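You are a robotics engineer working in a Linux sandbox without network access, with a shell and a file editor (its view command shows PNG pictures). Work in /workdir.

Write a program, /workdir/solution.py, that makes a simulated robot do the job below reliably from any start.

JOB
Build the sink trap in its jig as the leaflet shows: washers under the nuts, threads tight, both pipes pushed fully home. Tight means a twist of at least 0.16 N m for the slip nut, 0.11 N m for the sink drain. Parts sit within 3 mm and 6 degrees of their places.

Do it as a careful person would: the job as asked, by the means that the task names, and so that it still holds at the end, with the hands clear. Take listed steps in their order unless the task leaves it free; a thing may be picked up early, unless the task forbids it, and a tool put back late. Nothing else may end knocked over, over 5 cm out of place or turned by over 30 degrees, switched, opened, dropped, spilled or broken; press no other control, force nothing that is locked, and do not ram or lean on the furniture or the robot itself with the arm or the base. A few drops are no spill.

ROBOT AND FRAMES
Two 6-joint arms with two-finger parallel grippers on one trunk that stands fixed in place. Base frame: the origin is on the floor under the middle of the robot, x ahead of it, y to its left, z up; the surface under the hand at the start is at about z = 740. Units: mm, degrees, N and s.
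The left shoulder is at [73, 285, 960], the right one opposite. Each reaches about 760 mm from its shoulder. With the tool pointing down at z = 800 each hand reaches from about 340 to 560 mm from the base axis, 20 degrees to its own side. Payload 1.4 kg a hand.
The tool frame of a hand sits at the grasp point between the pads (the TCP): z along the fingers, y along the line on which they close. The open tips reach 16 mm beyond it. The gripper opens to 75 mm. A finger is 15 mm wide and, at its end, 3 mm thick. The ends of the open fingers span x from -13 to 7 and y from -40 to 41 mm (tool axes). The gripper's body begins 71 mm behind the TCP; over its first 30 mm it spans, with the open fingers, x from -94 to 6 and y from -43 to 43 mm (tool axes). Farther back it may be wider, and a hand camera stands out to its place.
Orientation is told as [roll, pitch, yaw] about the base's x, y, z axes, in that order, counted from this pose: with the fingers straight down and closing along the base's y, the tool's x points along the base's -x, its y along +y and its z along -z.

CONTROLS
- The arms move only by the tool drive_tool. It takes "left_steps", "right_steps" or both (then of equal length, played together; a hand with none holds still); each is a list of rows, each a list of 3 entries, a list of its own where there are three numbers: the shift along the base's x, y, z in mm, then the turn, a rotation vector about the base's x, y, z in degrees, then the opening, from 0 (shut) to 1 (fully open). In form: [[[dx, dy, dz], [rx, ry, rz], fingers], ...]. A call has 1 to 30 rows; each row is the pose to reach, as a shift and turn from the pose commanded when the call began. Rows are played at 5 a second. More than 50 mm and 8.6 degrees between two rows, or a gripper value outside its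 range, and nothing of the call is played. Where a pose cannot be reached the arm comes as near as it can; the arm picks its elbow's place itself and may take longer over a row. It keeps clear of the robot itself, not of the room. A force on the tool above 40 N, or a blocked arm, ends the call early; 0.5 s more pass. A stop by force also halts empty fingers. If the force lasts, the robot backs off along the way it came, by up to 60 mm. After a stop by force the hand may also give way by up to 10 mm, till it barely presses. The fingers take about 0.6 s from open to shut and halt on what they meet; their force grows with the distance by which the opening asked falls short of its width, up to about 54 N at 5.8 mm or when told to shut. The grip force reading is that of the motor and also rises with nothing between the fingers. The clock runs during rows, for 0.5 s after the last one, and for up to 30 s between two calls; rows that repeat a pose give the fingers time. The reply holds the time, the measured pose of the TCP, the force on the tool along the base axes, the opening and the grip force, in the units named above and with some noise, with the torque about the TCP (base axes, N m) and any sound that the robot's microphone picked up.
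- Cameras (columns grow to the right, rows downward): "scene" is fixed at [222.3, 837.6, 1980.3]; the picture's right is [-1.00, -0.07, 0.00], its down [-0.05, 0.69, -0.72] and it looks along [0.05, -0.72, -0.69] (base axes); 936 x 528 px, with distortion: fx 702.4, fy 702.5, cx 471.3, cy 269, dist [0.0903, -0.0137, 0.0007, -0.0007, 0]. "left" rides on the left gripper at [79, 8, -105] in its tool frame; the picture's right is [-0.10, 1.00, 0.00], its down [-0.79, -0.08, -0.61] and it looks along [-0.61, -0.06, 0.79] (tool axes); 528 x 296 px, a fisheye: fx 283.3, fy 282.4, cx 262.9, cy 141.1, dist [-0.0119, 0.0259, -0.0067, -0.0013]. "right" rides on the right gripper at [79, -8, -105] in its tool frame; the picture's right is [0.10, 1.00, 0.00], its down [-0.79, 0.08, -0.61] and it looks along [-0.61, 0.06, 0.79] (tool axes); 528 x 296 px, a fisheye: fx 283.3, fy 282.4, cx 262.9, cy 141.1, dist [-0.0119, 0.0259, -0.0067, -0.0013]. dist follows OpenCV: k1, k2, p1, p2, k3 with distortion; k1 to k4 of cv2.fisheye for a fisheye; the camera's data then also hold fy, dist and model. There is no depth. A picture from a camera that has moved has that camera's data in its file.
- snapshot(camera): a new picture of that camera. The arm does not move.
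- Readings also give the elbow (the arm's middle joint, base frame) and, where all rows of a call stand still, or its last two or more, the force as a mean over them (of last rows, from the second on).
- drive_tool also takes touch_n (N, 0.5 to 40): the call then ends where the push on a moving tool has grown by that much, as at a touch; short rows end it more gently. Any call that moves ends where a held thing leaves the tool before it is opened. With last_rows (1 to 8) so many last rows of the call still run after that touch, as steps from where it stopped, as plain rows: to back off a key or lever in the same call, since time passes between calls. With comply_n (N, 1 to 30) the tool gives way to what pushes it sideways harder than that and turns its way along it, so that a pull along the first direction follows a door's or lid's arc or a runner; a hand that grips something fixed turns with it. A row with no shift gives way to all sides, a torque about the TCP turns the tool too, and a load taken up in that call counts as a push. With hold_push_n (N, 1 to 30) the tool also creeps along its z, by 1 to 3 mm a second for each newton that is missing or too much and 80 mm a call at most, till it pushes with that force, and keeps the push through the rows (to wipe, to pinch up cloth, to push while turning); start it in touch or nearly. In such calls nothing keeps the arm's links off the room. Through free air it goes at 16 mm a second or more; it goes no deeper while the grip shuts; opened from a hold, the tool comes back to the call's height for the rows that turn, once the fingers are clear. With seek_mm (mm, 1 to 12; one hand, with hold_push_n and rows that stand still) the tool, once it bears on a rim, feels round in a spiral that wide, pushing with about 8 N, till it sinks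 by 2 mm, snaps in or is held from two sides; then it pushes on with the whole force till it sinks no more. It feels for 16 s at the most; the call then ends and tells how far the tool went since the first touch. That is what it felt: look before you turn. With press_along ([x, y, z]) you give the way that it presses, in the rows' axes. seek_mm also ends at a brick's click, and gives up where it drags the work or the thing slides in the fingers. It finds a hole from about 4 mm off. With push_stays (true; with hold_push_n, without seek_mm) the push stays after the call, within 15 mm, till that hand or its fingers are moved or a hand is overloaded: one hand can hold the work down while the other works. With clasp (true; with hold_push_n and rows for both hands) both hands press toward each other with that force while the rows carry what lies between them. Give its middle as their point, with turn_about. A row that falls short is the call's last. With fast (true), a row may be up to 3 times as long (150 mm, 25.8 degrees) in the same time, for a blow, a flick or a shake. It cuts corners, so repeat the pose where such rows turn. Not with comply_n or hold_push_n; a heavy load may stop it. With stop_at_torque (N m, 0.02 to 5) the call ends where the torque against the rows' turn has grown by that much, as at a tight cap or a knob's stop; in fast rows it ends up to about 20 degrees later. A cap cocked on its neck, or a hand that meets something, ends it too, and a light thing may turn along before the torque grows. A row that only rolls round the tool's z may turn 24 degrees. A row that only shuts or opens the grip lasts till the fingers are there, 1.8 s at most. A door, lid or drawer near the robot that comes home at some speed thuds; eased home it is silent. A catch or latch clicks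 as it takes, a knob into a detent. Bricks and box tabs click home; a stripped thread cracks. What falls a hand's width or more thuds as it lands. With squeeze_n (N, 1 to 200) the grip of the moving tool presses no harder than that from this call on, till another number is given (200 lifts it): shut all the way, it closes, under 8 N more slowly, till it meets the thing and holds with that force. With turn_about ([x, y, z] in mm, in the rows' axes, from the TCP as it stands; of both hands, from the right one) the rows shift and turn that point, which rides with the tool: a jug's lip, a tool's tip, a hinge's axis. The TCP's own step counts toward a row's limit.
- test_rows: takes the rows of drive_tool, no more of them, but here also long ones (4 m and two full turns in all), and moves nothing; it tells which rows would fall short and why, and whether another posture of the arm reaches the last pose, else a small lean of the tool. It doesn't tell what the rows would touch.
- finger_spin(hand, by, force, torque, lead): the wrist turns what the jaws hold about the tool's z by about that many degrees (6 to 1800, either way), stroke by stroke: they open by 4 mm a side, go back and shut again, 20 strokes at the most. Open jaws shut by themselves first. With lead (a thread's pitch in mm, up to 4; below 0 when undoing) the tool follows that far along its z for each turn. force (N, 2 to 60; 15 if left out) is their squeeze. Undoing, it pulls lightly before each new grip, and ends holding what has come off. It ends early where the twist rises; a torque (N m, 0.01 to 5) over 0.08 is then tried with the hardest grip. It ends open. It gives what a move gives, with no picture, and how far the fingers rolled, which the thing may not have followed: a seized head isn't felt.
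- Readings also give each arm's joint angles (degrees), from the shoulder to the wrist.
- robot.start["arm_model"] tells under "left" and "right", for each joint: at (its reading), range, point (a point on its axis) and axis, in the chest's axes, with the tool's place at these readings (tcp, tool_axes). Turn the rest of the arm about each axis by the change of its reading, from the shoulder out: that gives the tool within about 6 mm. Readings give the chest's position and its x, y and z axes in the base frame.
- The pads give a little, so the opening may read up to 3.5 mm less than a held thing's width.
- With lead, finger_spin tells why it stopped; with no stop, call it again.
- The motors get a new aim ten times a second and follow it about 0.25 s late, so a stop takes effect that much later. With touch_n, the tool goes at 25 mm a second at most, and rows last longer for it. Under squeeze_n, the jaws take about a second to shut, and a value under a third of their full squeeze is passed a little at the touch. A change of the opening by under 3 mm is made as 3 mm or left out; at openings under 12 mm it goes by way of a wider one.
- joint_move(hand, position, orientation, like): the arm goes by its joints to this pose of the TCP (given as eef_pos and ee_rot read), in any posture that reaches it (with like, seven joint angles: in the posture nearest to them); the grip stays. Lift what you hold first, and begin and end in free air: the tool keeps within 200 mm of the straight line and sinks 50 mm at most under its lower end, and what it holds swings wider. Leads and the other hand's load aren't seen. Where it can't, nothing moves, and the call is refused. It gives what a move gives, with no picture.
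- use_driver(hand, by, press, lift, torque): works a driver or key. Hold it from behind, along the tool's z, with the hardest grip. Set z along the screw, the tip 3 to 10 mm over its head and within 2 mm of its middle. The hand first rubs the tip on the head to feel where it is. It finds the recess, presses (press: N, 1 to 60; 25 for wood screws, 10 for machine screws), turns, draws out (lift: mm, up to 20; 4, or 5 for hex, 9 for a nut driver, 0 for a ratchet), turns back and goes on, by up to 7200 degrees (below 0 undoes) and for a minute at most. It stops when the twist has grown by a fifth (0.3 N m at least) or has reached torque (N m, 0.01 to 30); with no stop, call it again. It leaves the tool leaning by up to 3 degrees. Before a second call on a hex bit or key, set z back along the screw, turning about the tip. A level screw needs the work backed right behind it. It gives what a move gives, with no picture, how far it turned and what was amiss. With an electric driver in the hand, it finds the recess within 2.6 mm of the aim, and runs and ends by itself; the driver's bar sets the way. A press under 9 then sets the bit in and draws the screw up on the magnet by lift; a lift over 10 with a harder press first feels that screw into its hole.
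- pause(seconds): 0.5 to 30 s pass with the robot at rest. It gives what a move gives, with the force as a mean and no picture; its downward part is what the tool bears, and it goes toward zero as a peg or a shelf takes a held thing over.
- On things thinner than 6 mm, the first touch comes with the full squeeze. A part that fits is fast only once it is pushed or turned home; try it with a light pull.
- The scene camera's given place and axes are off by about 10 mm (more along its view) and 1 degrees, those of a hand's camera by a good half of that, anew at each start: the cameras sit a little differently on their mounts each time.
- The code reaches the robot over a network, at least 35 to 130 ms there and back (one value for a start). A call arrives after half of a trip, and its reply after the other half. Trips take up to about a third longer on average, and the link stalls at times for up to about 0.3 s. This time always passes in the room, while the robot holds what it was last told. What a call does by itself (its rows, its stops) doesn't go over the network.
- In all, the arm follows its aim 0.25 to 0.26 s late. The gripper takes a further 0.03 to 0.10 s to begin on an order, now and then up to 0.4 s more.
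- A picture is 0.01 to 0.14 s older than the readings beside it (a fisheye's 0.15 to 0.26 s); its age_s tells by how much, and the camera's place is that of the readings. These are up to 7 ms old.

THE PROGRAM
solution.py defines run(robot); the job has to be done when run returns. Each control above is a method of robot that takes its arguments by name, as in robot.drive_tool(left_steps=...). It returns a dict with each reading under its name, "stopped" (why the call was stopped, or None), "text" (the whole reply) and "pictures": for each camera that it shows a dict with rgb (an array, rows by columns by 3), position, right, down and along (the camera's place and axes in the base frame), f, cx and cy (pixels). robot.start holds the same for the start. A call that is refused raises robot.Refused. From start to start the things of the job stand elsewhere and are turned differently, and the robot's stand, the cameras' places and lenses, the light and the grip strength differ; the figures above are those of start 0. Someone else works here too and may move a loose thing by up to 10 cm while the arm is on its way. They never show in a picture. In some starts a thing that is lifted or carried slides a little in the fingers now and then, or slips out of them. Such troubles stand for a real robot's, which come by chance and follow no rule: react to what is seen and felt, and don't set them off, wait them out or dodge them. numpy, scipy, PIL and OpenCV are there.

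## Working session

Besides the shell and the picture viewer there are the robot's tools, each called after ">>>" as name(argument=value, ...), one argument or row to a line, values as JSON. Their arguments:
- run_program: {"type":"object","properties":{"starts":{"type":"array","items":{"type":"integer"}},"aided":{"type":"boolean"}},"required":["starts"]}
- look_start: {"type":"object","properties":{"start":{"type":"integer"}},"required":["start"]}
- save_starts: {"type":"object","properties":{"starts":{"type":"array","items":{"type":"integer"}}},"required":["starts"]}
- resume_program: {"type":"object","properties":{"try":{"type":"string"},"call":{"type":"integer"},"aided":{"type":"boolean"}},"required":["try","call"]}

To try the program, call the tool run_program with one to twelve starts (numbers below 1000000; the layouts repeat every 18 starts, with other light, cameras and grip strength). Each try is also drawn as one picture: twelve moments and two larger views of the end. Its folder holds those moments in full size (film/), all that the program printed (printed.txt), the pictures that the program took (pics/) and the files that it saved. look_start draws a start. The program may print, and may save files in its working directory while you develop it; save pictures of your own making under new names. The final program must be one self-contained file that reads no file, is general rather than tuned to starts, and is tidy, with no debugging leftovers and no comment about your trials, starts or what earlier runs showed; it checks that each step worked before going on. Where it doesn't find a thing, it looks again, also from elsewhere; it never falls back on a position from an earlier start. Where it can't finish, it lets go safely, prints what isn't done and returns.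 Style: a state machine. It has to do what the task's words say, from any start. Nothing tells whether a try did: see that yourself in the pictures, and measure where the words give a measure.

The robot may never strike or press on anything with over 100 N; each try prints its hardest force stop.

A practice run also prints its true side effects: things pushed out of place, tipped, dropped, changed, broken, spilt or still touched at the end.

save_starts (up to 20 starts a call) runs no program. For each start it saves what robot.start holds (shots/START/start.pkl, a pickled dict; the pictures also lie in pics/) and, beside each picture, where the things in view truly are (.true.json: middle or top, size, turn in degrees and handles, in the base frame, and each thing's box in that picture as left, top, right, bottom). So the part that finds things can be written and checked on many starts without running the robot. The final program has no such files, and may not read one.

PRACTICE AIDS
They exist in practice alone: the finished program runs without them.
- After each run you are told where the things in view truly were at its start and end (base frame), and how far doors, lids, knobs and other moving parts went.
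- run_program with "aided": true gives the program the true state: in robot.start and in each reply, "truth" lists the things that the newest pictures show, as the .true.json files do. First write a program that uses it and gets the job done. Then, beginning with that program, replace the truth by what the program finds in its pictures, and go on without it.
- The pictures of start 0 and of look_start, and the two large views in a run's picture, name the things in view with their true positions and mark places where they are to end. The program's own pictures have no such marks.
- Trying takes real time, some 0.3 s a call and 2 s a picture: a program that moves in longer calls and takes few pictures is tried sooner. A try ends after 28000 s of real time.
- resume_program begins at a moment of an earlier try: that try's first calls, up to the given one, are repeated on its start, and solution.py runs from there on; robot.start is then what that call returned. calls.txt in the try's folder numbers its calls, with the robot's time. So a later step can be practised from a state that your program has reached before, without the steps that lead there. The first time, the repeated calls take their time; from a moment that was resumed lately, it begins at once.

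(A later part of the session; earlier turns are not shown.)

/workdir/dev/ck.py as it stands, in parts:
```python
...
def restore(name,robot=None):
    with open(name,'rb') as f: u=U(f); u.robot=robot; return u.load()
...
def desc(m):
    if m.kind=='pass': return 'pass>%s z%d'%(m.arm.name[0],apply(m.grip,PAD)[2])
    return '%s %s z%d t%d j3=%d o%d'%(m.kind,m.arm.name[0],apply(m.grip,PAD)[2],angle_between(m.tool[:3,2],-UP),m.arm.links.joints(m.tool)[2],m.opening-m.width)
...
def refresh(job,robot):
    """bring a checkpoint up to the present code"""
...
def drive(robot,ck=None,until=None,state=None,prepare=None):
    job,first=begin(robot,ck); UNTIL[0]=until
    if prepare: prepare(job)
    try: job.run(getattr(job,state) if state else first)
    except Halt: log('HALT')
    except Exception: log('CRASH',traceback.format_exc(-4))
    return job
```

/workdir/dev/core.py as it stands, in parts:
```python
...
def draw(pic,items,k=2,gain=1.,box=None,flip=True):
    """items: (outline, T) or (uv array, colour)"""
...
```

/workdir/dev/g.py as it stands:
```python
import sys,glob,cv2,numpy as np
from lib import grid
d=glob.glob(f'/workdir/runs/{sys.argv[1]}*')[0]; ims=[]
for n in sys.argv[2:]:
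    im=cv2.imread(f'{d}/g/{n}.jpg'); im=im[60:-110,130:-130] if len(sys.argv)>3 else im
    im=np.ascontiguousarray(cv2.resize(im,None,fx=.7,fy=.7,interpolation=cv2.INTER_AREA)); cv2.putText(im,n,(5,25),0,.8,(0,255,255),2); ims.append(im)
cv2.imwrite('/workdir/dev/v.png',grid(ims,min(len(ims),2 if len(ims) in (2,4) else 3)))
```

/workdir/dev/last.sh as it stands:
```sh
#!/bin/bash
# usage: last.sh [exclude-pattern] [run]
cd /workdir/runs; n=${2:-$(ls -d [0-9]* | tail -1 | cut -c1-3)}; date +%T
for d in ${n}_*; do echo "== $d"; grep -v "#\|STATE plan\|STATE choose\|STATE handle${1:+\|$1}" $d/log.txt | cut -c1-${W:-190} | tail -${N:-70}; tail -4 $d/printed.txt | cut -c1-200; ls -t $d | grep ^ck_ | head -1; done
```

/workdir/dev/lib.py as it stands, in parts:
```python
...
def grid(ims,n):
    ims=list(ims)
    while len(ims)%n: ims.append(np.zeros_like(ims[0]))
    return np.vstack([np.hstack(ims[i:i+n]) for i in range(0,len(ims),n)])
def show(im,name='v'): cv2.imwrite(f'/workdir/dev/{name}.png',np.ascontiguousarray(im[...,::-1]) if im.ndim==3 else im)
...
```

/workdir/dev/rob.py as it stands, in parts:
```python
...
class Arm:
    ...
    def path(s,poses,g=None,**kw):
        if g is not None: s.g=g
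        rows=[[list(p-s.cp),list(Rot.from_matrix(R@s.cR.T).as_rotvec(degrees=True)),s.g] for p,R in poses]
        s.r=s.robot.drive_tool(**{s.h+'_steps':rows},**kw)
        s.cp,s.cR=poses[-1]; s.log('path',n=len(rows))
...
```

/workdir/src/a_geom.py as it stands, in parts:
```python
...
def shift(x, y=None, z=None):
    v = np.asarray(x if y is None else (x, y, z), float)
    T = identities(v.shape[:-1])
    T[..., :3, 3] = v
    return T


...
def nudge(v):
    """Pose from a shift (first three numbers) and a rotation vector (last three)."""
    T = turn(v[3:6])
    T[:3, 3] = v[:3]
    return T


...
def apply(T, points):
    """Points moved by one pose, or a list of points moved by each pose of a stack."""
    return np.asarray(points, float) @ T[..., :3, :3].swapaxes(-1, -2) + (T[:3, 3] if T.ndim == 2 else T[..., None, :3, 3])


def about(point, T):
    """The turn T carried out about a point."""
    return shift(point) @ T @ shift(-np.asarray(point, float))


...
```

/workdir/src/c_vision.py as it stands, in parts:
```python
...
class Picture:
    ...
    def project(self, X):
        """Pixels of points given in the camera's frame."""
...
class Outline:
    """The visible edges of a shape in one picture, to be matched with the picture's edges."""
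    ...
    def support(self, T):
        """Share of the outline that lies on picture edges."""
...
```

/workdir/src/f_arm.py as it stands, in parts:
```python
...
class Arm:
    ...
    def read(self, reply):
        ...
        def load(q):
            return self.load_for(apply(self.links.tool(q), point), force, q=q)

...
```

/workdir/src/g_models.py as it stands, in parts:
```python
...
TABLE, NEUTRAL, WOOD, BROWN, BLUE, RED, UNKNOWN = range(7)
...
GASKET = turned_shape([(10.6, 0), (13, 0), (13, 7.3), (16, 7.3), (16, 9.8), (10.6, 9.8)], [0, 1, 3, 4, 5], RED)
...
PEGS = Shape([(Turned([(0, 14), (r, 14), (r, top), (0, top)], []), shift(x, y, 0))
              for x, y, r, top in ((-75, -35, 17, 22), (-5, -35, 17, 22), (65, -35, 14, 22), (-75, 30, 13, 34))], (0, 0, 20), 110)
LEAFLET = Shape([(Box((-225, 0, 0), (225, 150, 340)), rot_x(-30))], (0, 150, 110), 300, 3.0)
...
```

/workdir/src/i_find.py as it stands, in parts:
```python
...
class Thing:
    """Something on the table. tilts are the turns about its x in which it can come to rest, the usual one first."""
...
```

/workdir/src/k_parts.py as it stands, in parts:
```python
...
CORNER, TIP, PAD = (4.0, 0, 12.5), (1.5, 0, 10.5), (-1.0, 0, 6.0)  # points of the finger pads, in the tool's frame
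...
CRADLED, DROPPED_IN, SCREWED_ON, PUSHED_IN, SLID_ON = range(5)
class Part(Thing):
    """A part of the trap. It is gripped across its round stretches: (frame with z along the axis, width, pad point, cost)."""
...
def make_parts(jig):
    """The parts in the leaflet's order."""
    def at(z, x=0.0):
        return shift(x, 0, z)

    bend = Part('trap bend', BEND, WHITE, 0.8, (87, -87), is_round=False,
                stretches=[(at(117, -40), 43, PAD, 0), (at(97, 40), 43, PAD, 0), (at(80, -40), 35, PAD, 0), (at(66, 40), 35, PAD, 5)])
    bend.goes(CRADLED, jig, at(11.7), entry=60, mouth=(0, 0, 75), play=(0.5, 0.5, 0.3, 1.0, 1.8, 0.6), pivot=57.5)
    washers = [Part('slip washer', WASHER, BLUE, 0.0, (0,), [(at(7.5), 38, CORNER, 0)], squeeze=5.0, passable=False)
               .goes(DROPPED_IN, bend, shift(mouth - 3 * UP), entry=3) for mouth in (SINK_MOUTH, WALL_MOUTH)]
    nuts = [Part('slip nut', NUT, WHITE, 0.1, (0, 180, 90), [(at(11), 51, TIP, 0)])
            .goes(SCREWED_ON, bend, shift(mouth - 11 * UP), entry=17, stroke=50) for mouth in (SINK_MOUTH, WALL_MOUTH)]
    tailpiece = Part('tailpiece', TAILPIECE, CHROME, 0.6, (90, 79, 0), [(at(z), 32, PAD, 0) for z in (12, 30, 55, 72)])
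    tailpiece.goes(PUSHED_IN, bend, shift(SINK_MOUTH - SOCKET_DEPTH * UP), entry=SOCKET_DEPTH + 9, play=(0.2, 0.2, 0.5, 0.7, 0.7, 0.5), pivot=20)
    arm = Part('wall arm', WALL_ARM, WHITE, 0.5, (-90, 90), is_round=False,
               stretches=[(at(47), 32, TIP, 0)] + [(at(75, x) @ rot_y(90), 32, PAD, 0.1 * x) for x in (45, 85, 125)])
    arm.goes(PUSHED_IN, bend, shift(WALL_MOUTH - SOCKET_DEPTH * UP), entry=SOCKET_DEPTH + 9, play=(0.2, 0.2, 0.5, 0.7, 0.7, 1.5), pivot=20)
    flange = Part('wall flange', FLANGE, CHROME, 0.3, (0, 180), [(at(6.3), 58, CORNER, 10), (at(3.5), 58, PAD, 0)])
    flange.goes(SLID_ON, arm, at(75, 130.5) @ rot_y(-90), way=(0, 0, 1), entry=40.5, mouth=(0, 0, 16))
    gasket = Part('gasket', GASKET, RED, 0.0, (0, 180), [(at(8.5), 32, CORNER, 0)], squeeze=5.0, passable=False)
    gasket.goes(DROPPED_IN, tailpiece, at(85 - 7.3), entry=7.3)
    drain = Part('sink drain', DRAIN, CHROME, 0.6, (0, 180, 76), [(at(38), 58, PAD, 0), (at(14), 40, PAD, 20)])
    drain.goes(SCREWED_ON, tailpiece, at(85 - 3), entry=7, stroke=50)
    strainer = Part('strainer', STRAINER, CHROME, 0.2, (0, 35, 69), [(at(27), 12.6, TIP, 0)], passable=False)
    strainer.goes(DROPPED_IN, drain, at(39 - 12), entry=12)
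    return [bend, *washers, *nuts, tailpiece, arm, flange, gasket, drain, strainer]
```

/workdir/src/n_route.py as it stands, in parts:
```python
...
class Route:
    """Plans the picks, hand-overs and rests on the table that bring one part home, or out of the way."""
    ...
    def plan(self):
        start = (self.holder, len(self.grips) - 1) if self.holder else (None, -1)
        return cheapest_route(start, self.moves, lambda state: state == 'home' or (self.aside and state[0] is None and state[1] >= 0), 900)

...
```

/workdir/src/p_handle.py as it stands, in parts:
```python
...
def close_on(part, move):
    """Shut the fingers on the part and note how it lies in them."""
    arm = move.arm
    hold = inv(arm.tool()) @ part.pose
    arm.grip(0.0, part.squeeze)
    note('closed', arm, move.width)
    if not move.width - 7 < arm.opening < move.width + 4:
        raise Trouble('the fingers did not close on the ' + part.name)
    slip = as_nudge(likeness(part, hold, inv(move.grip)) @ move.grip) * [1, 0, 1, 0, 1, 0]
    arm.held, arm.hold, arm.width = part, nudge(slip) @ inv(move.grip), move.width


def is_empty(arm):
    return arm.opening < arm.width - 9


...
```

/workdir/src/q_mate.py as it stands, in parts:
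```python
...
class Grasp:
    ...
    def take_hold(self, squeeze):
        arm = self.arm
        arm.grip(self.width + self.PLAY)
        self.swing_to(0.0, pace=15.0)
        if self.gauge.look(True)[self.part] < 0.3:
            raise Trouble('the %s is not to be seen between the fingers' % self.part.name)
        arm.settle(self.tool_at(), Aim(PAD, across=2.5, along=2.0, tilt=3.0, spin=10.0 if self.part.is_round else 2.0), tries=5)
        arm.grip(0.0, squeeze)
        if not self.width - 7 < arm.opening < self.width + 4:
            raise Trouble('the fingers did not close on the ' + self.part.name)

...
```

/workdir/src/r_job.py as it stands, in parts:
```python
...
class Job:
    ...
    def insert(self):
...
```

>>> resume_program(
  try="056_start3",
  call=1152,
  aided=true,
)

```text
start 3: the program ran to its end; ended at 1993 s after 49 calls; force stops 0; side effects: none; picture: runs/057_start3/film.png
truly, at the start (base frame, mm): trap bend middle [462.0, 214.0, 760.0], turned -86.0 degrees; slip washer middle [400.0, -109.0, 767.0], turned -110.0 degrees; slip washer middle [375.0, -175.0, 767.0], turned -110.0 degrees; wall flange middle [515.0, 473.0, 748.0], turned 51.0 degrees; tailpiece gasket middle [351.0, -241.0, 767.0], turned -110.0 degrees; drain strainer middle [650.0, -163.0, 757.0], turned -48.0 degrees; slip nut middle [326.0, 272.0, 750.0], turned 149.0 degrees; slip nut middle [370.0, 443.0, 750.0], turned 153.0 degrees; chrome tailpiece middle [613.0, -283.0, 756.0], turned 68.0 degrees; wall arm middle [467.0, -449.0, 756.0], turned -23.0 degrees; sink drain middle [591.0, 356.0, 759.0], turned -114.0 degrees; peg board middle [407.0, -192.0, 757.0], turned -110.0 degrees
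truly, at the end (base frame, mm): trap bend middle [510.0, 25.0, 817.0], turned -90.0 degrees; wall flange middle [498.0, -144.0, 897.0], turned -8.0 degrees; tailpiece gasket middle [351.0, -240.0, 767.0], turned -105.0 degrees; drain strainer middle [650.0, -163.0, 757.0], turned -48.0 degrees; slip nut middle [508.0, -18.0, 858.0], turned -6.0 degrees; slip nut middle [508.0, 61.0, 884.0], turned -68.0 degrees; chrome tailpiece middle [507.0, 60.0, 899.0], turned 111.0 degrees; wall arm middle [503.0, -88.0, 872.0], turned -94.0 degrees; sink drain middle [591.0, 356.0, 759.0], turned -114.0 degrees; peg board middle [406.0, -192.0, 757.0], turned -110.0 degrees
```

```bash
cd /workdir; N=120 dev/last.sh; cd dev; python g.py 057 $(grep "open 3\|open 28\|squeeze [13]\|lifted" ../runs/057*/log.txt | cut -d' ' -f1 | sed -n '1,5p;7p')
```

```text
18:03:42
== 057_start3
1179   reached 1.39 [ 0.6  1.1  0.4  1.1  1.4 -0.4]
1181 open 34 33.9 0.0 [-0.4 -1.2 -0.3] gasket 351 -241 767 y-110 t0
1183 open 31 30.8 0.1 [ 1.4 -1.5 -0.1] gasket 351 -241 767 y-110 t0
1185 open 28 27.7 2.2 [-0.7  1.  -0.7] gasket 351 -241 767 y-111 t0
1188 squeeze 1 26.9 5.9 [ 0.4 -0.1 -0.4] gasket 351 -241 767 y-110 t0
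1191 squeeze 2 27.3 6.0 [ 1.5 -1.2 -0.1] gasket 351 -241 767 y-111 t0
1194 squeeze 3 27.3 6.0 [ 1.1 -1.1 -0.2] gasket 351 -241 767 y-111 t0
1197 30.5 30.4 0.3 [-0.1  0.3 -1. ] gasket 351 -241 767 y-110 t0
1199 lifted 30.4 0.6 [ 0.   1.4 -2.3] gasket 351 -240 767 y-106 t0
1201 lifted 30.0 0.1 [ 0.4  0.2 -3.1] gasket 351 -240 767 y-105 t0
ck_1179_x.pkl
```

View /workdir/dev/v.png

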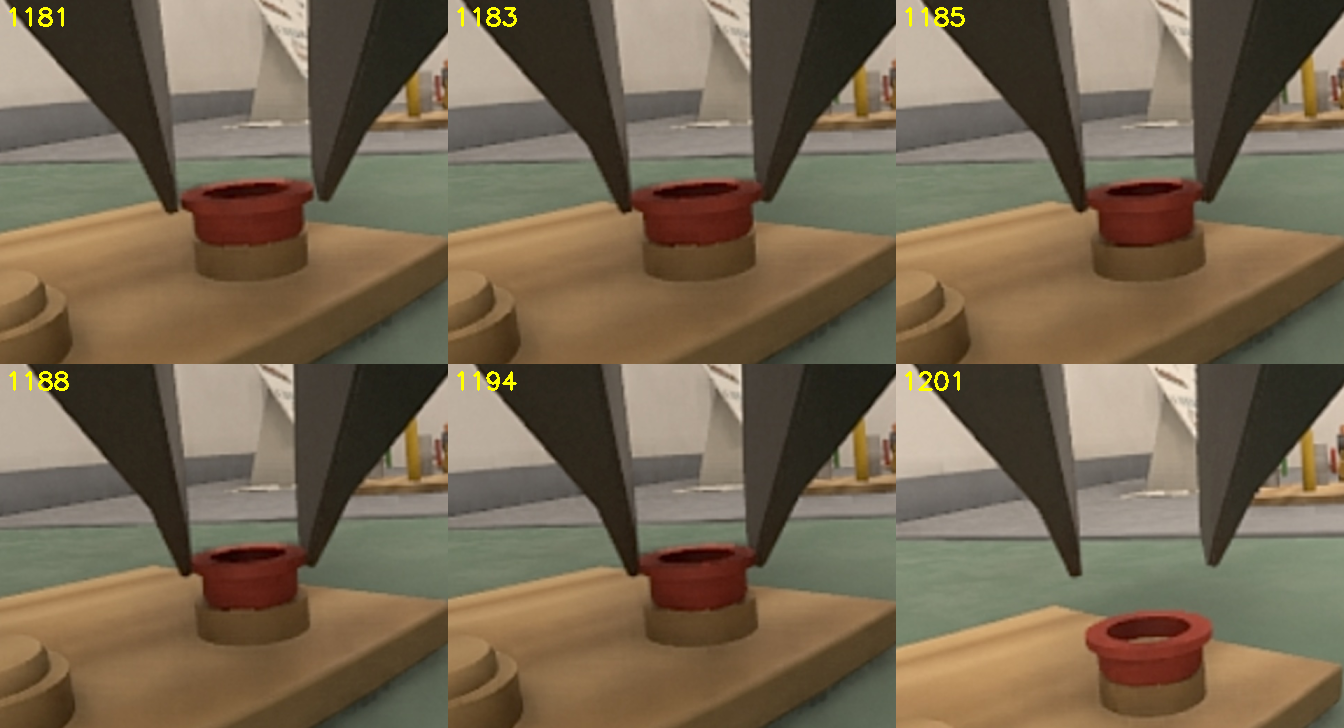

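```bash
cd /workdir; python - <<'E'
def sub(f,a,b,n=1):
    s=open(f).read(); assert s.count(a)>=1,(f,a); assert n==0 or s.count(a)==n,(f,a,s.count(a)); open(f,'w').write(s.replace(a,b))
sub('src/k_parts.py',"""    gasket = Part('gasket', GASKET, RED, 0.0, (0, 180), [(at(8.5), 32, CORNER, 0)], squeeze=5.0, passable=False)
""","""    by_wall = [(shift(0, side * r, z), 2 * (16 - r), pad, 0) for side in (-1, 1) for r, z, pad in ((11.8, 10.8, TIP), (12.5, 9.3, CORNER))]
    gasket = Part('gasket', GASKET, RED, 0.0, (0, 180), by_wall, squeeze=5.0, passable=False)
""")
sub('src/g_models.py',"""              for x, y, r, top in ((-75, -35, 17, 22), (-5, -35, 17, 22), (65, -35, 14, 22), (-75, 30, 13, 34))], (0, 0, 20), 110)""",
"""              for x, y, r, top in ((-75, -35, 17, 22), (-5, -35, 17, 22), (65, -35, 14, 22), (65, -35, 9, 25), (-75, 30, 13, 34))],
             (0, 0, 20), 110)""")
sub('src/p_handle.py',"    return arm.opening < arm.width - 9\n","    return arm.opening < max(arm.width - 9, 1.5)\n")
sub('src/p_handle.py',"    if not move.width - 7 < arm.opening < move.width + 4:","    if not max(move.width - 7, 1.5) < arm.opening < move.width + 4:")
sub('src/q_mate.py',"        if not self.width - 7 < arm.opening < self.width + 4:","        if not max(self.width - 7, 1.5) < arm.opening < self.width + 4:")
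E
cd dev; python - <<'E'
from ck import *
class Rb: start=pickle.load(open('/workdir/shots/3/start.pkl','rb')); Refused=Exception
job,st=restore('/workdir/runs/056_start3/ck_1152_plan.pkl'); refresh(job,Rb); b=job.bench; p=b.parts[8]
for g,w in zip(p.grips,p.widths): print(w, round(np.degrees(np.arctan2(g[0,2],-g[2,2]))), apply(g,[(7.4,0,16),(-4.4,0,14.5)]).round(1).tolist())
print([desc(m) for m in Route(b,p).plan()])
E
```

```text
8.399999999999999 0 [[-5.9, -11.8, 5.3], [5.9, -11.8, 6.8]]
8.399999999999999 7 [[-5.1, -11.8, 4.6], [6.4, -11.8, 7.6]]
8.399999999999999 15 [[-4.3, -11.8, 4.0], [6.7, -11.8, 8.5]]
8.399999999999999 23 [[-3.3, -11.8, 3.5], [7.0, -11.8, 9.4]]
8.399999999999999 30 [[-2.4, -11.8, 3.1], [7.1, -11.8, 10.3]]
8.399999999999999 38 [[-1.3, -11.8, 2.8], [7.1, -11.8, 11.2]]
8.399999999999999 45 [[-0.3, -11.8, 2.7], [7.0, -11.8, 12.1]]
8.399999999999999 53 [[0.8, -11.8, 2.8], [6.8, -11.8, 13.0]]
7.0 30 [[-1.2, -12.5, 4.6], [8.3, -12.5, 11.8]]
7.0 38 [[-0.6, -12.5, 4.5], [7.9, -12.5, 12.8]]
7.0 45 [[0.1, -12.5, 4.4], [7.4, -12.5, 13.8]]
7.0 53 [[0.7, -12.5, 4.5], [6.7, -12.5, 14.7]]
7.0 60 [[1.3, -12.5, 4.6], [5.9, -12.5, 15.6]]
8.399999999999999 0 [[-5.9, 11.8, 5.3], [5.9, 11.8, 6.8]]
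8.399999999999999 7 [[-5.1, 11.8, 4.6], [6.4, 11.8, 7.6]]
8.399999999999999 15 [[-4.3, 11.8, 4.0], [6.7, 11.8, 8.5]]
8.399999999999999 23 [[-3.3, 11.8, 3.5], [7.0, 11.8, 9.4]]
8.399999999999999 30 [[-2.4, 11.8, 3.1], [7.1, 11.8, 10.3]]
8.399999999999999 38 [[-1.3, 11.8, 2.8], [7.1, 11.8, 11.2]]
8.399999999999999 45 [[-0.3, 11.8, 2.7], [7.0, 11.8, 12.1]]
8.399999999999999 53 [[0.8, 11.8, 2.8], [6.8, 11.8, 13.0]]
7.0 30 [[-1.2, 12.5, 4.6], [8.3, 12.5, 11.8]]
7.0 38 [[-0.6, 12.5, 4.5], [7.9, 12.5, 12.8]]
7.0 45 [[0.1, 12.5, 4.4], [7.4, 12.5, 13.8]]
7.0 53 [[0.7, 12.5, 4.5], [6.7, 12.5, 14.7]]
7.0 60 [[1.3, 12.5, 4.6], [5.9, 12.5, 15.6]]
['pick l z17 t45 j3=74 o22', 'place l z17 t44 j3=93 o22']
```

```bash
cd /workdir; sed -i 's/((11.8, 10.8, TIP), (12.5, 9.3, CORNER))/((11.8, 11.3, TIP), (12.5, 9.3, CORNER))/; s/2 \* (16 - r), pad, 0) for side/2 * (16 - r), pad, 6 * (pad is TIP)) for side/' src/k_parts.py
cat > solution.py <<'E'
import sys; sys.path.insert(0,'/workdir/dev')
from ck import *
def run(robot):
    def prepare(job): job.bench.pegs.shape=PEGS
    drive(robot,('056_start3',1152),state='choose',prepare=prepare,until=lambda j,s:s=='recover' and j.troubles[j.part]>0+3*(j.part.how==SLID_ON))
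E
python -c "import solution"
```

```text
(no output)
```

>>> resume_program(
  try="056_start3",
  call=1152,
  aided=true,
)

```text
start 3: the program ran to its end; ended at 2508 s after 337 calls; force stops 0; side effects: tr strainer is still touched; picture: runs/058_start3/film.png
truly, at the start (base frame, mm): trap bend middle [462.0, 214.0, 760.0], turned -86.0 degrees; slip washer middle [400.0, -109.0, 767.0], turned -110.0 degrees; slip washer middle [375.0, -175.0, 767.0], turned -110.0 degrees; wall flange middle [515.0, 473.0, 748.0], turned 51.0 degrees; tailpiece gasket middle [351.0, -241.0, 767.0], turned -110.0 degrees; drain strainer middle [650.0, -163.0, 757.0], turned -48.0 degrees; slip nut middle [326.0, 272.0, 750.0], turned 149.0 degrees; slip nut middle [370.0, 443.0, 750.0], turned 153.0 degrees; chrome tailpiece middle [613.0, -283.0, 756.0], turned 68.0 degrees; wall arm middle [467.0, -449.0, 756.0], turned -23.0 degrees; sink drain middle [591.0, 356.0, 759.0], turned -114.0 degrees; peg board middle [407.0, -192.0, 757.0], turned -110.0 degrees
truly, at the end (base frame, mm): trap bend middle [510.0, 25.0, 817.0], turned -90.0 degrees; wall flange middle [503.0, -130.0, 916.0], turned -1.0 degrees; drain strainer middle [511.0, 73.0, 1001.0], turned -38.0 degrees; slip nut middle [511.0, -13.0, 863.0], turned -6.0 degrees; slip nut middle [511.0, 68.0, 879.0], turned -68.0 degrees; chrome tailpiece middle [511.0, 69.0, 894.0], turned 111.0 degrees; wall arm middle [506.0, -81.0, 885.0], turned -94.0 degrees; sink drain middle [512.0, 72.0, 945.0], turned -165.0 degrees; trap leaflet middle [768.0, 150.0, 873.0], turned -90.0 degrees; peg board middle [406.0, -191.0, 757.0], turned -111.0 degrees
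```

```bash
cd /workdir; N=150 dev/last.sh
```

```text
18:28:36
== 058_start3
1152 PLAN gasket pick l z17 t45 j3=74 o22 | place l z17 t44 j3=93 o22
1158   spotted gasket 0.87 [ 0.3 -4.1  2.7 -0.5  0.3 -0. ]
1179   reached 1.53 [ 0.5 -1.3 -0.5  0.8  1.2 -0.4]
1180   closed 4.7 7.0 8.2
1182 PLAN gasket place l z18 t41 j3=89 o22
1182 STATE bring gasket t=1972 cpu=2
1185    look depth -27.8 side 7.1 tilt 0.8 F [-1.  0.  1.] w 4.7
1185 STATE drop_in gasket t=1981 cpu=3
1190    look depth -15.4 side 0.9 tilt 0.4 F [-0. -0. -1.] w 4.7
1199    look depth -11.1 side 2.0 tilt 1.3 F [ 0. -0. -1.] w 4.7
1201    look depth -11.0 side 0.5 tilt 0.9 F [ 1. -1.  0.] w 4.7
1202    advance 0 depth -9.1 side 0.3 tilt 1.1 F [-0.  0. -0.] w 4.7
1203    advance 0 depth -8.3 side 0.5 tilt 1.1 F [-1.  1. -1.] w 4.7
1204    advance 0 depth -7.9 side 0.9 tilt 1.2 F [ 0. -1. -0.] w 4.7
1205    advance 0 depth -6.6 side 0.4 tilt 1.4 F [ 2. -1.  0.] w 4.7
1206    advance 0 depth -5.8 side 0.7 tilt 1.4 F [ 1. -1.  0.] w 4.7
1207    advance 0 depth -4.9 side 0.9 tilt 1.6 F [-1. -0.  1.] w 4.7
1208    advance 0 depth -4.7 side 0.9 tilt 1.5 F [-0.  0. -0.] w 4.7
1209    advance 0 depth -4.0 side 0.0 tilt 1.6 F [-1. -0.  0.] w 4.7
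1210    advance 0 depth -0.4 side 0.2 tilt 2.0 F [-2.  2. -1.] w 4.7
1211    look depth -0.2 side 0.4 tilt 0.1 F [-2.  2. -1.] w 4.7
1212    advance 0 depth -0.7 side 1.1 tilt 0.3 F [1. 0. 1.] w 4.7
1213    advance 0 depth -0.6 side 1.7 tilt 0.3 F [ 0. -1.  2.] w 4.7
1219   released 0.83 [ 0.9  0.2 -0.2 -0.1 -0.3  0. ] gasket 508 57 939 y-73 t4
1219 STATE examine gasket t=2018 cpu=7
1223 EXAMINED gasket 0.4 1.0 0.5 bend [-5.1  0.5 -0.2  1.   3.8 -0.1] gasket 508 57 939 y-73 t4
1223 PLAN sink drain pick l z38 t45 j3=103 o17 | place l z38 t44 j3=86 o17
1227   spotted sink drain 0.83 [-2.5  2.2 -2.   0.4  0.5 -0.3]
1243   reached 0.98 [ 0.9  0.2 -0.8 -0.3  1.4  0. ]
1244   closed 56.2 58 59.3
1246 PLAN sink drain place l z38 t45 j3=88 o17
1246 STATE bring sink drain t=2060 cpu=12
1249    look depth -20.2 side 3.5 tilt 0.4 F [ 1.  1. -3.] w 56.2
1249 STATE set_on_thread sink drain t=2067 cpu=13
1252    look depth -14.9 side 1.6 tilt 1.0 F [ 0.  1. -1.] w 56.2
1256    look depth -11.7 side 0.8 tilt 1.2 F [ 1.  0. -1.] w 56.2
1265    look depth -10.4 side 0.6 tilt 1.3 F [ 1. -0. -1.] w 56.2
1266    advance 0 depth -6.9 side 0.4 tilt 1.7 F [ 0.  1. -1.] w 56.2
1267    advance 0 depth 3.0 side 1.2 tilt 2.8 F [ 1. -0.  0.] w 56.2
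1268    look depth 2.1 side 0.6 tilt 2.6 F [ 1. -0.  0.] w 56.2
1269    look depth 1.9 side 1.0 tilt 2.6 F [ 1. -0.  0.] w 56.2
1270 STATE tighten sink drain t=2089 cpu=16
1270 grasp 70.95 left 54.43 58 90
1277 stroke depth 3.39 twist 0.08 [ 4. -3.  2.] w 56.9
1278 stroke depth 3.39 twist 0.03 [-4.  2.  1.] w 56.9
1279 stroke depth 3.39 twist 0.08 [-4.  2.  1.] w 56.9
1285 stroke depth 3.58 twist 0.04 [ 4. -3.  2.] w 57.3
1286 stroke depth 3.58 twist 0.09 [-3.  1.  1.] w 57.3
1287 stroke depth 3.58 twist 0.06 [-5.  1.  0.] w 57.3
1293 stroke depth 4.16 twist 0.08 [ 4. -2.  2.] w 56.9
1294 stroke depth 4.16 twist 0.04 [-4.  1.  2.] w 56.9
1295 stroke depth 4.16 twist 0.09 [-5.  1.  1.] w 56.9
1302 stroke depth 4.39 twist 0.06 [ 3. -3.  1.] w 57.3
1303 stroke depth 4.39 twist 0.1 [-4.  1.  1.] w 57.3
1304 stroke depth 4.39 twist 0.06 [-4.  0.  1.] w 57.3
1311 stroke depth 4.65 twist 0.06 [ 4. -4.  2.] w 56.9
1312 stroke depth 4.65 twist 0.05 [-3.  1.  2.] w 56.9
1313 stroke depth 4.65 twist 0.04 [-1.  0.  2.] w 56.9
1320 stroke depth 5.1 twist 0.04 [ 4. -3.  2.] w 57.3
1321 stroke depth 5.1 twist 0.05 [-2.  2.  1.] w 57.3
1322 stroke depth 5.1 twist 0.05 [-4.  1.  1.] w 57.3
1330 stroke depth 5.55 twist 0.07 [ 4. -4.  2.] w 57.3
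1331 stroke depth 5.55 twist 0.07 [-3.  1.  1.] w 57.3
1332 stroke depth 5.55 twist 0.08 [-3.  0.  2.] w 57.3
1338 stroke depth 5.85 twist 0.09 [ 3. -1.  2.] w 57.3
1339 stroke depth 5.85 twist 0.07 [-2.  1.  1.] w 57.3
1340 stroke depth 5.85 twist 0.08 [-4.  0.  1.] w 57.3
1346 stroke depth 6.28 twist 0.08 [ 4. -2.  2.] w 57.3
1347 stroke depth 6.28 twist 0.1 [-3.  2.  2.] w 57.3
1348 stroke depth 6.28 twist 0.05 [-6.  1.  1.] w 57.3
1354 stroke depth 6.84 twist 0.05 [ 4. -2.  3.] w 57.3
1355 stroke depth 6.84 twist 0.09 [-4.  1.  2.] w 57.3
1356 stroke depth 6.84 twist 0.07 [-4.  1.  1.] w 57.3
1362 stroke depth 7.01 twist 0.09 [ 4. -3.  2.] w 57.3
1363 stroke depth 7.01 twist 0.05 [-4.  1.  1.] w 57.3
1364 stroke depth 7.01 twist 0.04 [-4.  1.  1.] w 57.3
1370 stroke depth 7.11 twist 0.07 [ 4. -1.  3.] w 57.3
1371 stroke depth 7.11 twist 0.08 [-4.  2.  2.] w 57.3
1372 stroke depth 7.11 twist 0.01 [-4.  1.  1.] w 57.3
1378 stroke depth 7.28 twist 0.45 [ 4. -4.  1.] w 56.6
1384 stroke depth 7.26 twist 0.3 [ 3. -3.  1.] w 57.7
1385 stroke depth 7.26 twist 0.37 [-5.  2.  4.] w 55.4
1389 STATE examine sink drain t=2350 cpu=23
1398 EXAMINED sink drain 0.1 0.0 0.1 bend [ 4.   0.2 -0.4 -0.7 -4.2 -0.3] drain 514 72 944 y-165 t4
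1398 PLAN strainer pick r z31 t52 j3=86 o22 | place r z31 t49 j3=65 o22
1403   spotted strainer 0.81 [-1.  -0.  -3.1  0.1 -0.1 -0. ]
1425   reached 1.57 [ 1.   0.7 -0.7 -0.6  1.2  0.7]
1426   closed 11.3 12.6 59.0
1428 PLAN strainer place r z31 t51 j3=67 o22
1428 STATE bring strainer t=2417 cpu=29
1431    look depth -34.6 side 6.2 tilt 1.3 F [-5. -5. -3.] w 11.3
1431 STATE drop_in strainer t=2425 cpu=30
1437    look depth -18.0 side 5.0 tilt 1.9 F [-2. -2. -1.] w 11.3
1443    look depth -14.4 side 1.4 tilt 1.3 F [-1. -1. -2.] w 11.3
1452    look depth -14.4 side 2.0 tilt 1.0 F [ 0. -1. -1.] w 11.3
1456    look depth -14.6 side 1.2 tilt 1.0 F [-2. -1. -2.] w 11.3
1457    advance 0 depth -7.5 side 1.7 tilt 1.6 F [ 0. -0. -1.] w 11.3
1458    advance 0 depth -0.3 side 0.9 tilt 2.3 F [0. 1. 0.] w 11.3
1459    look depth -0.4 side 2.5 tilt 2.4 F [0. 1. 0.] w 11.3
1460    advance 0 depth -0.9 side 2.5 tilt 2.3 F [1. 1. 0.] w 11.3
1461    advance 0 depth -1.0 side 2.9 tilt 2.3 F [ 0. -1. -1.] w 11.3
1467   released 0.8 [-1.6  2.6 -0.3  0.7  0.6 -0. ] strainer 509 72 968 y-38 t3
1467 STATE examine strainer t=2464 cpu=34
1471 EXAMINED strainer 5.3 3.6 4.5 bend [ 3.3  1.5 -0.7  0.7 -2.8  0.1] strainer 509 72 968 y-38 t3
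1471 STATE take_out strainer t=2473 cpu=36
1471 grasp 348.56 left 41.77 12.6 0
1489 TROUBLE the strainer did not sit right
1489 STATE recover strainer t=2508 cpu=40
1489 HALT
ck_1489_recover.pkl
```

```bash
cd /workdir/dev; ls ../runs/058_start3/g/ | grep pkl | awk -F. '$1>1385' | tr '\n' ' '; cat > dim1.py <<'E'
from ck import *
parts=make_parts(Thing('jig',JIG,pose=IDENTITY)); SHP={p.name:p.shape for p in parts}; SHP['jig']=JIG
ims=[]
for n in sys.argv[2:]:
    pic,items=pickle.load(open(glob.glob(f'../runs/{sys.argv[1]}*')[0]+f'/g/{n}.pkl','rb'))
    names=[a for a,_ in items]; T=dict(items); tp=T['tailpiece']; has='strainer' in T
    def poses_of(x):
        W=about(apply(tp,(0,0,0)),nudge(x[:6])); out=[]
        for a,U in items:
            if a=='sink drain': U=tp@shift(0,0,74+x[6])
            if a=='strainer': U=tp@shift(0,0,74+x[6])@shift(x[8],x[9],27+x[7])
            if a=='tailpiece': U=U@shift(0,0,0)
            out.append(W@U)
        return out
    x=np.zeros(10)
    for st in ((6,4),(3,2),(2,2)):
        pl=[(SHP[a],U) for a,U in zip(names,poses_of(x))]
        os_=[Outline(pic,*o,[q for q in pl if q is not o]) if a!='jig' else None for a,o in zip(names,pl)]
        os_=[o if o is not None else Outline(pic,JIG,shift(0,0,-1000)) for o in os_]
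        x,inf=fit(poses_of,os_,np.array([4,4,4,2,2,2,3,3,2,2.]),st,x)
    print(n,x[6:].round(2),np.sqrt(np.diag(np.linalg.inv(inf)))[6:].round(2),' '.join('%s %.2f/%d'%(a.split()[-1],o.support(U),o.count) for a,o,U in zip(names,os_,poses_of(x))))
    ims.append(draw(pic,list(zip(os_,poses_of(x))),3,box=(pic.project(apply(tp,(0,0,75))),150,180)))
show(grid(ims,len(ims)))
E
python dim1.py 058 1392 1394 1396 1398 1469 1471 2>&1 | tail
```

```text
1389.pkl 1391.pkl 1393.pkl 1395.pkl 1398.pkl 1403.pkl 1405.pkl 1408.pkl 1417.pkl 1428.pkl 1431.pkl 1437.pkl 1443.pkl 1452.pkl 1456.pkl 1459.pkl 1465.pkl 1467.pkl 1469.pkl 1471.pkl 1476.pkl 1480.pkl 1483.pkl 1488.pkl Traceback (most recent call last):
  File "/workdir/dev/dim1.py", line 5, in <module>
    pic,items=pickle.load(open(glob.glob(f'../runs/{sys.argv[1]}*')[0]+f'/g/{n}.pkl','rb'))
                          ~~~~^^^^^^^^^^^^^^^^^^^^^^^^^^^^^^^^^^^^^^^^^^^^^^^^^^^^^^^^^^^^
FileNotFoundError: [Errno 2] No such file or directory: '../runs/058_start3/g/1392.pkl'
```

```bash
cd /workdir/dev; python dim1.py 058 1389 1391 1393 1395 1398 1465 1467 1469 1471 1476 | cut -c1-250;  python dim1.py 058 1395 1467 1469 >/dev/null
```

```text
1389 [-0.02  0.    0.    0.  ] [0.63 3.   2.   2.  ] jig 0.00/0 bend 0.00/0 washer 0.00/0 washer 0.00/2 nut 0.33/12 nut 0.78/63 tailpiece 0.73/26 arm 0.97/67 flange 0.81/75 gasket 0.00/0 drain 0.77/189
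1391 [ 0.4 -0.  -0.  -0. ] [0.66 3.   2.   2.  ] jig 0.00/0 bend 0.88/51 washer 0.00/0 washer 0.00/0 nut 0.56/107 nut 0.65/49 tailpiece 0.63/19 arm 0.98/47 flange 0.82/68 gasket 0.00/0 drain 0.88/202
1393 [-0.15  0.    0.    0.  ] [0.48 3.   2.   2.  ] jig 0.00/0 bend 0.85/39 washer 0.00/6 washer 0.00/3 nut 0.67/99 nut 0.69/91 tailpiece 0.58/24 arm 0.89/93 flange 0.55/78 gasket 0.00/0 drain 0.91/193
1395 [-0.33  0.    0.    0.  ] [1.12 3.   2.   2.  ] jig 0.00/0 bend 0.00/3 washer 0.00/0 washer 0.00/0 nut 0.28/90 nut 0.00/0 tailpiece 0.45/20 arm 0.00/2 flange 0.00/0 gasket 0.00/0 drain 0.34/198
1398 [ 0.39 -0.   -0.   -0.  ] [1.05 3.   2.   2.  ] jig 0.00/0 bend 0.50/8 washer 0.00/0 washer 0.00/0 nut 0.40/86 nut 0.25/20 tailpiece 0.60/25 arm 0.64/14 flange 0.82/61 gasket 0.00/0 drain 0.35/191
1465 [-0.16 -0.51 -0.59  0.52] [2.4  0.6  1.19 1.25] jig 0.00/0 bend 0.00/0 washer 0.00/0 washer 0.00/0 nut 0.00/0 nut 0.00/0 tailpiece 0.00/0 arm 0.00/0 flange 0.00/0 gasket 0.00/0 drain 0.51/142 strainer 0.41/107
1467 [ 0.7  -2.13  0.11  0.19] [2.41 0.88 1.41 1.4 ] jig 0.00/0 bend 0.00/0 washer 0.00/0 washer 0.00/0 nut 0.00/0 nut 0.00/0 tailpiece 0.00/0 arm 0.00/0 flange 0.00/0 gasket 0.00/0 drain 0.31/157 strainer 0.36/42
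1469 [ 0.23 -2.78  0.18  0.19] [0.95 0.9  1.14 1.6 ] jig 0.00/0 bend 0.00/0 washer 0.00/0 washer 0.00/0 nut 0.66/35 nut 0.00/0 tailpiece 0.45/22 arm 0.00/0 flange 0.00/0 gasket 0.00/0 drain 0.75/177 strainer 0.52/33
1471 [ 1.24 -0.08 -1.32 -0.09] [0.56 1.05 1.57 0.32] jig 0.00/0 bend 0.88/34 washer 0.00/2 washer 0.00/3 nut 0.53/73 nut 0.72/94 tailpiece 0.65/20 arm 0.96/107 flange 0.54/82 gasket 0.00/0 drain 0.68/133 strainer 0.64/83
1476 [ 1.42 -0.44 -1.31  1.1 ] [0.78 0.76 1.18 0.68] jig 0.00/0 bend 0.00/0 washer 0.00/0 washer 0.00/4 nut 0.00/0 nut 0.69/48 tailpiece 0.00/6 arm 0.86/88 flange 0.71/77 gasket 0.00/0 drain 0.86/152 strainer 0.84/88
```

View /workdir/dev/v.png

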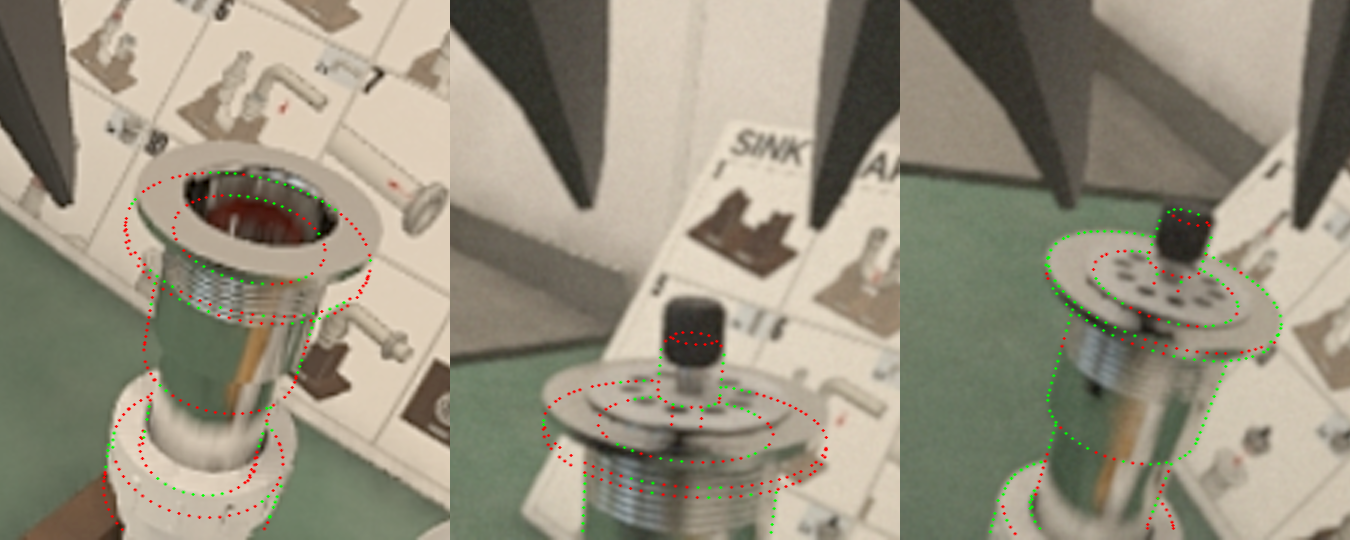

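```bash
cd /workdir/runs; for r in 058 056 050; do ls -l --time-style=+%T ${r}*/ck_* ${r}*/solution.py | awk '{print $6,$7}' | sort | awk 'NR%4==1' | head -14; done; nproc; uptime
```

```text
18:05:00 058_start3/solution.py
18:05:48 058_start3/ck_1182_bring.pkl
18:07:35 058_start3/ck_1223_choose.pkl
18:08:08 058_start3/ck_1246_plan.pkl
18:23:54 058_start3/ck_1398_choose.pkl
18:24:39 058_start3/ck_1428_plan.pkl
18:27:06 058_start3/ck_1489_recover.pkl
17:49:46 056_start3/solution.py
17:51:55 056_start3/ck_1134_shift_flange.pkl
17:52:39 056_start3/ck_1152_plan.pkl
17:56:26 056_start3/ck_1258_handle.pkl
16:38:42 050_start3/solution.py
16:43:04 050_start3/ck_809_plan.pkl
16:44:11 050_start3/ck_855_place.pkl
2
 18:32:01 up  7:50,  0 users,  load average: 0.07, 0.04, 0.00
```

```bash
cd /workdir/runs; for d in 038_* 011_* 036_*; do echo $d $(ls -l --time-style=+%T $d/solution.py $d/pics/* $d/ck* $d/rec* $d/film.png 2>/dev/null| awk '{print $6}' | sort | sed -n '1p;2p;$p') $(tail -1 $d/calls.txt | cut -c1-14) $(ls $d/pics | wc -l); done; free -m | head -2
```

```text
038_start10 00:00:00 00:00:00 14:35:59 182 395.7 s sn 138
038_start2 00:00:00 00:00:00 14:35:48 174 369.2 s sn 136
038_start3 00:00:00 00:00:00 14:36:45 190 432.8 s sn 138
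038_start4 00:00:00 00:00:00 14:35:57 170 370.8 s sn 132
038_start6 00:00:00 00:00:00 14:36:28 182 394.5 s sn 136
038_start7 00:00:00 00:00:00 14:36:17 184 396.1 s sn 142
011_start0 00:00:00 00:00:00 11:34:39 34 41.6 s driv 36
011_start1 00:00:00 00:00:00 11:34:57 34 40.8 s driv 36
011_start2 00:00:00 00:00:00 11:34:41 34 40.0 s driv 36
011_start3 00:00:00 00:00:00 11:34:42 34 43.1 s driv 36
011_start4 00:00:00 00:00:00 11:34:40 34 40.8 s driv 36
011_start5 00:00:00 00:00:00 11:35:00 34 42.1 s driv 36
011_start6 00:00:00 00:00:00 11:35:02 34 41.9 s driv 36
011_start7 00:00:00 00:00:00 11:35:14 34 40.7 s driv 36
011_start8 00:00:00 00:00:00 11:35:00 34 39.8 s driv 36
036_start3 00:00:00 00:00:00 13:56:24 438 818.0 s dr 2
               total        used        free      shared  buff/cache   available
Mem:            3984         360        3499          13         351        3623
```

```bash
cd /workdir/runs; for d in 038_*; do echo $d $(ls -l --time-style=+%T $d/solution.py $d/ck* | awk '{print $6}' | sort | sed -n '1p;2p;3p;$p'); grep -o "cpu=.*" $d/log.txt | tail -1; done; grep -h STATE 038_start3/log.txt; ls -l --time-style=+%T 04[0-4]*/ck_* 04[0-4]*/solution.py | awk '{print $6,$7}' | sort | head -40; tail -qn1 04[0-4]*/calls.txt | cut -c1-30
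```

```text
038_start10 14:27:34 14:27:35 14:30:41 14:35:59
cpu=43
038_start2 14:27:36 14:27:36 14:30:48 14:35:48
cpu=43
038_start3 14:27:37 14:27:37 14:30:52 14:36:45
cpu=43
038_start4 14:28:12 14:28:13 14:31:13 14:35:57
cpu=41
038_start6 14:27:37 14:27:38 14:30:55 14:36:28
cpu=43
038_start7 14:28:09 14:28:10 14:31:09 14:36:17
cpu=44
0 STATE survey  t=0 cpu=1
68 STATE take_stock  t=168 cpu=11
116 STATE choose  t=305 cpu=36
116 STATE plan trap bend t=305 cpu=36
116 STATE handle trap bend t=305 cpu=37
133 STATE plan trap bend t=349 cpu=38
133 STATE handle trap bend t=349 cpu=39
154 STATE plan trap bend t=386 cpu=40
154 STATE place trap bend t=386 cpu=41
190 STATE choose trap bend t=433 cpu=43
190 STATE plan slip washer t=433 cpu=43
14:50:58 040_start3/solution.py
14:56:47 041_start3/solution.py
14:57:25 041_start3/ck_368_place.pkl
14:57:55 041_start3/ck_376_place.pkl
14:58:21 041_start3/ck_384_place.pkl
14:58:47 041_start3/ck_391_place.pkl
14:59:15 041_start3/ck_399_place.pkl
14:59:42 041_start3/ck_406_place.pkl
15:00:11 041_start3/ck_415_place.pkl
15:00:37 041_start3/ck_423_place.pkl
15:01:00 041_start3/ck_429_place.pkl
15:01:22 041_start3/ck_435_place.pkl
15:01:58 041_start3/ck_449_place.pkl
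15:04:30 042_start3/solution.py
15:05:10 042_start3/ck_365_place.pkl
15:05:40 042_start3/ck_372_place.pkl
15:06:12 042_start3/ck_378_place.pkl
15:06:56 042_start3/ck_384_place.pkl
15:07:41 042_start3/ck_391_place.pkl
15:08:23 042_start3/ck_398_place.pkl
15:09:11 042_start3/ck_405_place.pkl
15:10:03 042_start3/ck_416_place.pkl
15:10:58 042_start3/ck_426_place.pkl
15:11:53 042_start3/ck_434_place.pkl
15:12:50 042_start3/ck_441_place.pkl
15:13:48 042_start3/ck_447_place.pkl
15:14:48 042_start3/ck_454_place.pkl
15:16:51 043_start3/solution.py
15:52:58 044_start3/solution.py
15:53:12 044_start3/ck_457_choose.pkl
15:53:12 044_start3/ck_457_handle.pkl
15:53:12 044_start3/ck_457_plan.pkl
15:53:32 044_start3/ck_469_place.pkl
15:53:32 044_start3/ck_469_plan.pkl
16:05:11 044_start3/ck_615_choose.pkl
16:05:11 044_start3/ck_615_plan.pkl
356 635.0 s snapshot
450 815.0 s drive_tool
454 865.9 s drive_tool
541 1015.1 s drive_tool
615 1153.6 s snapshot
```

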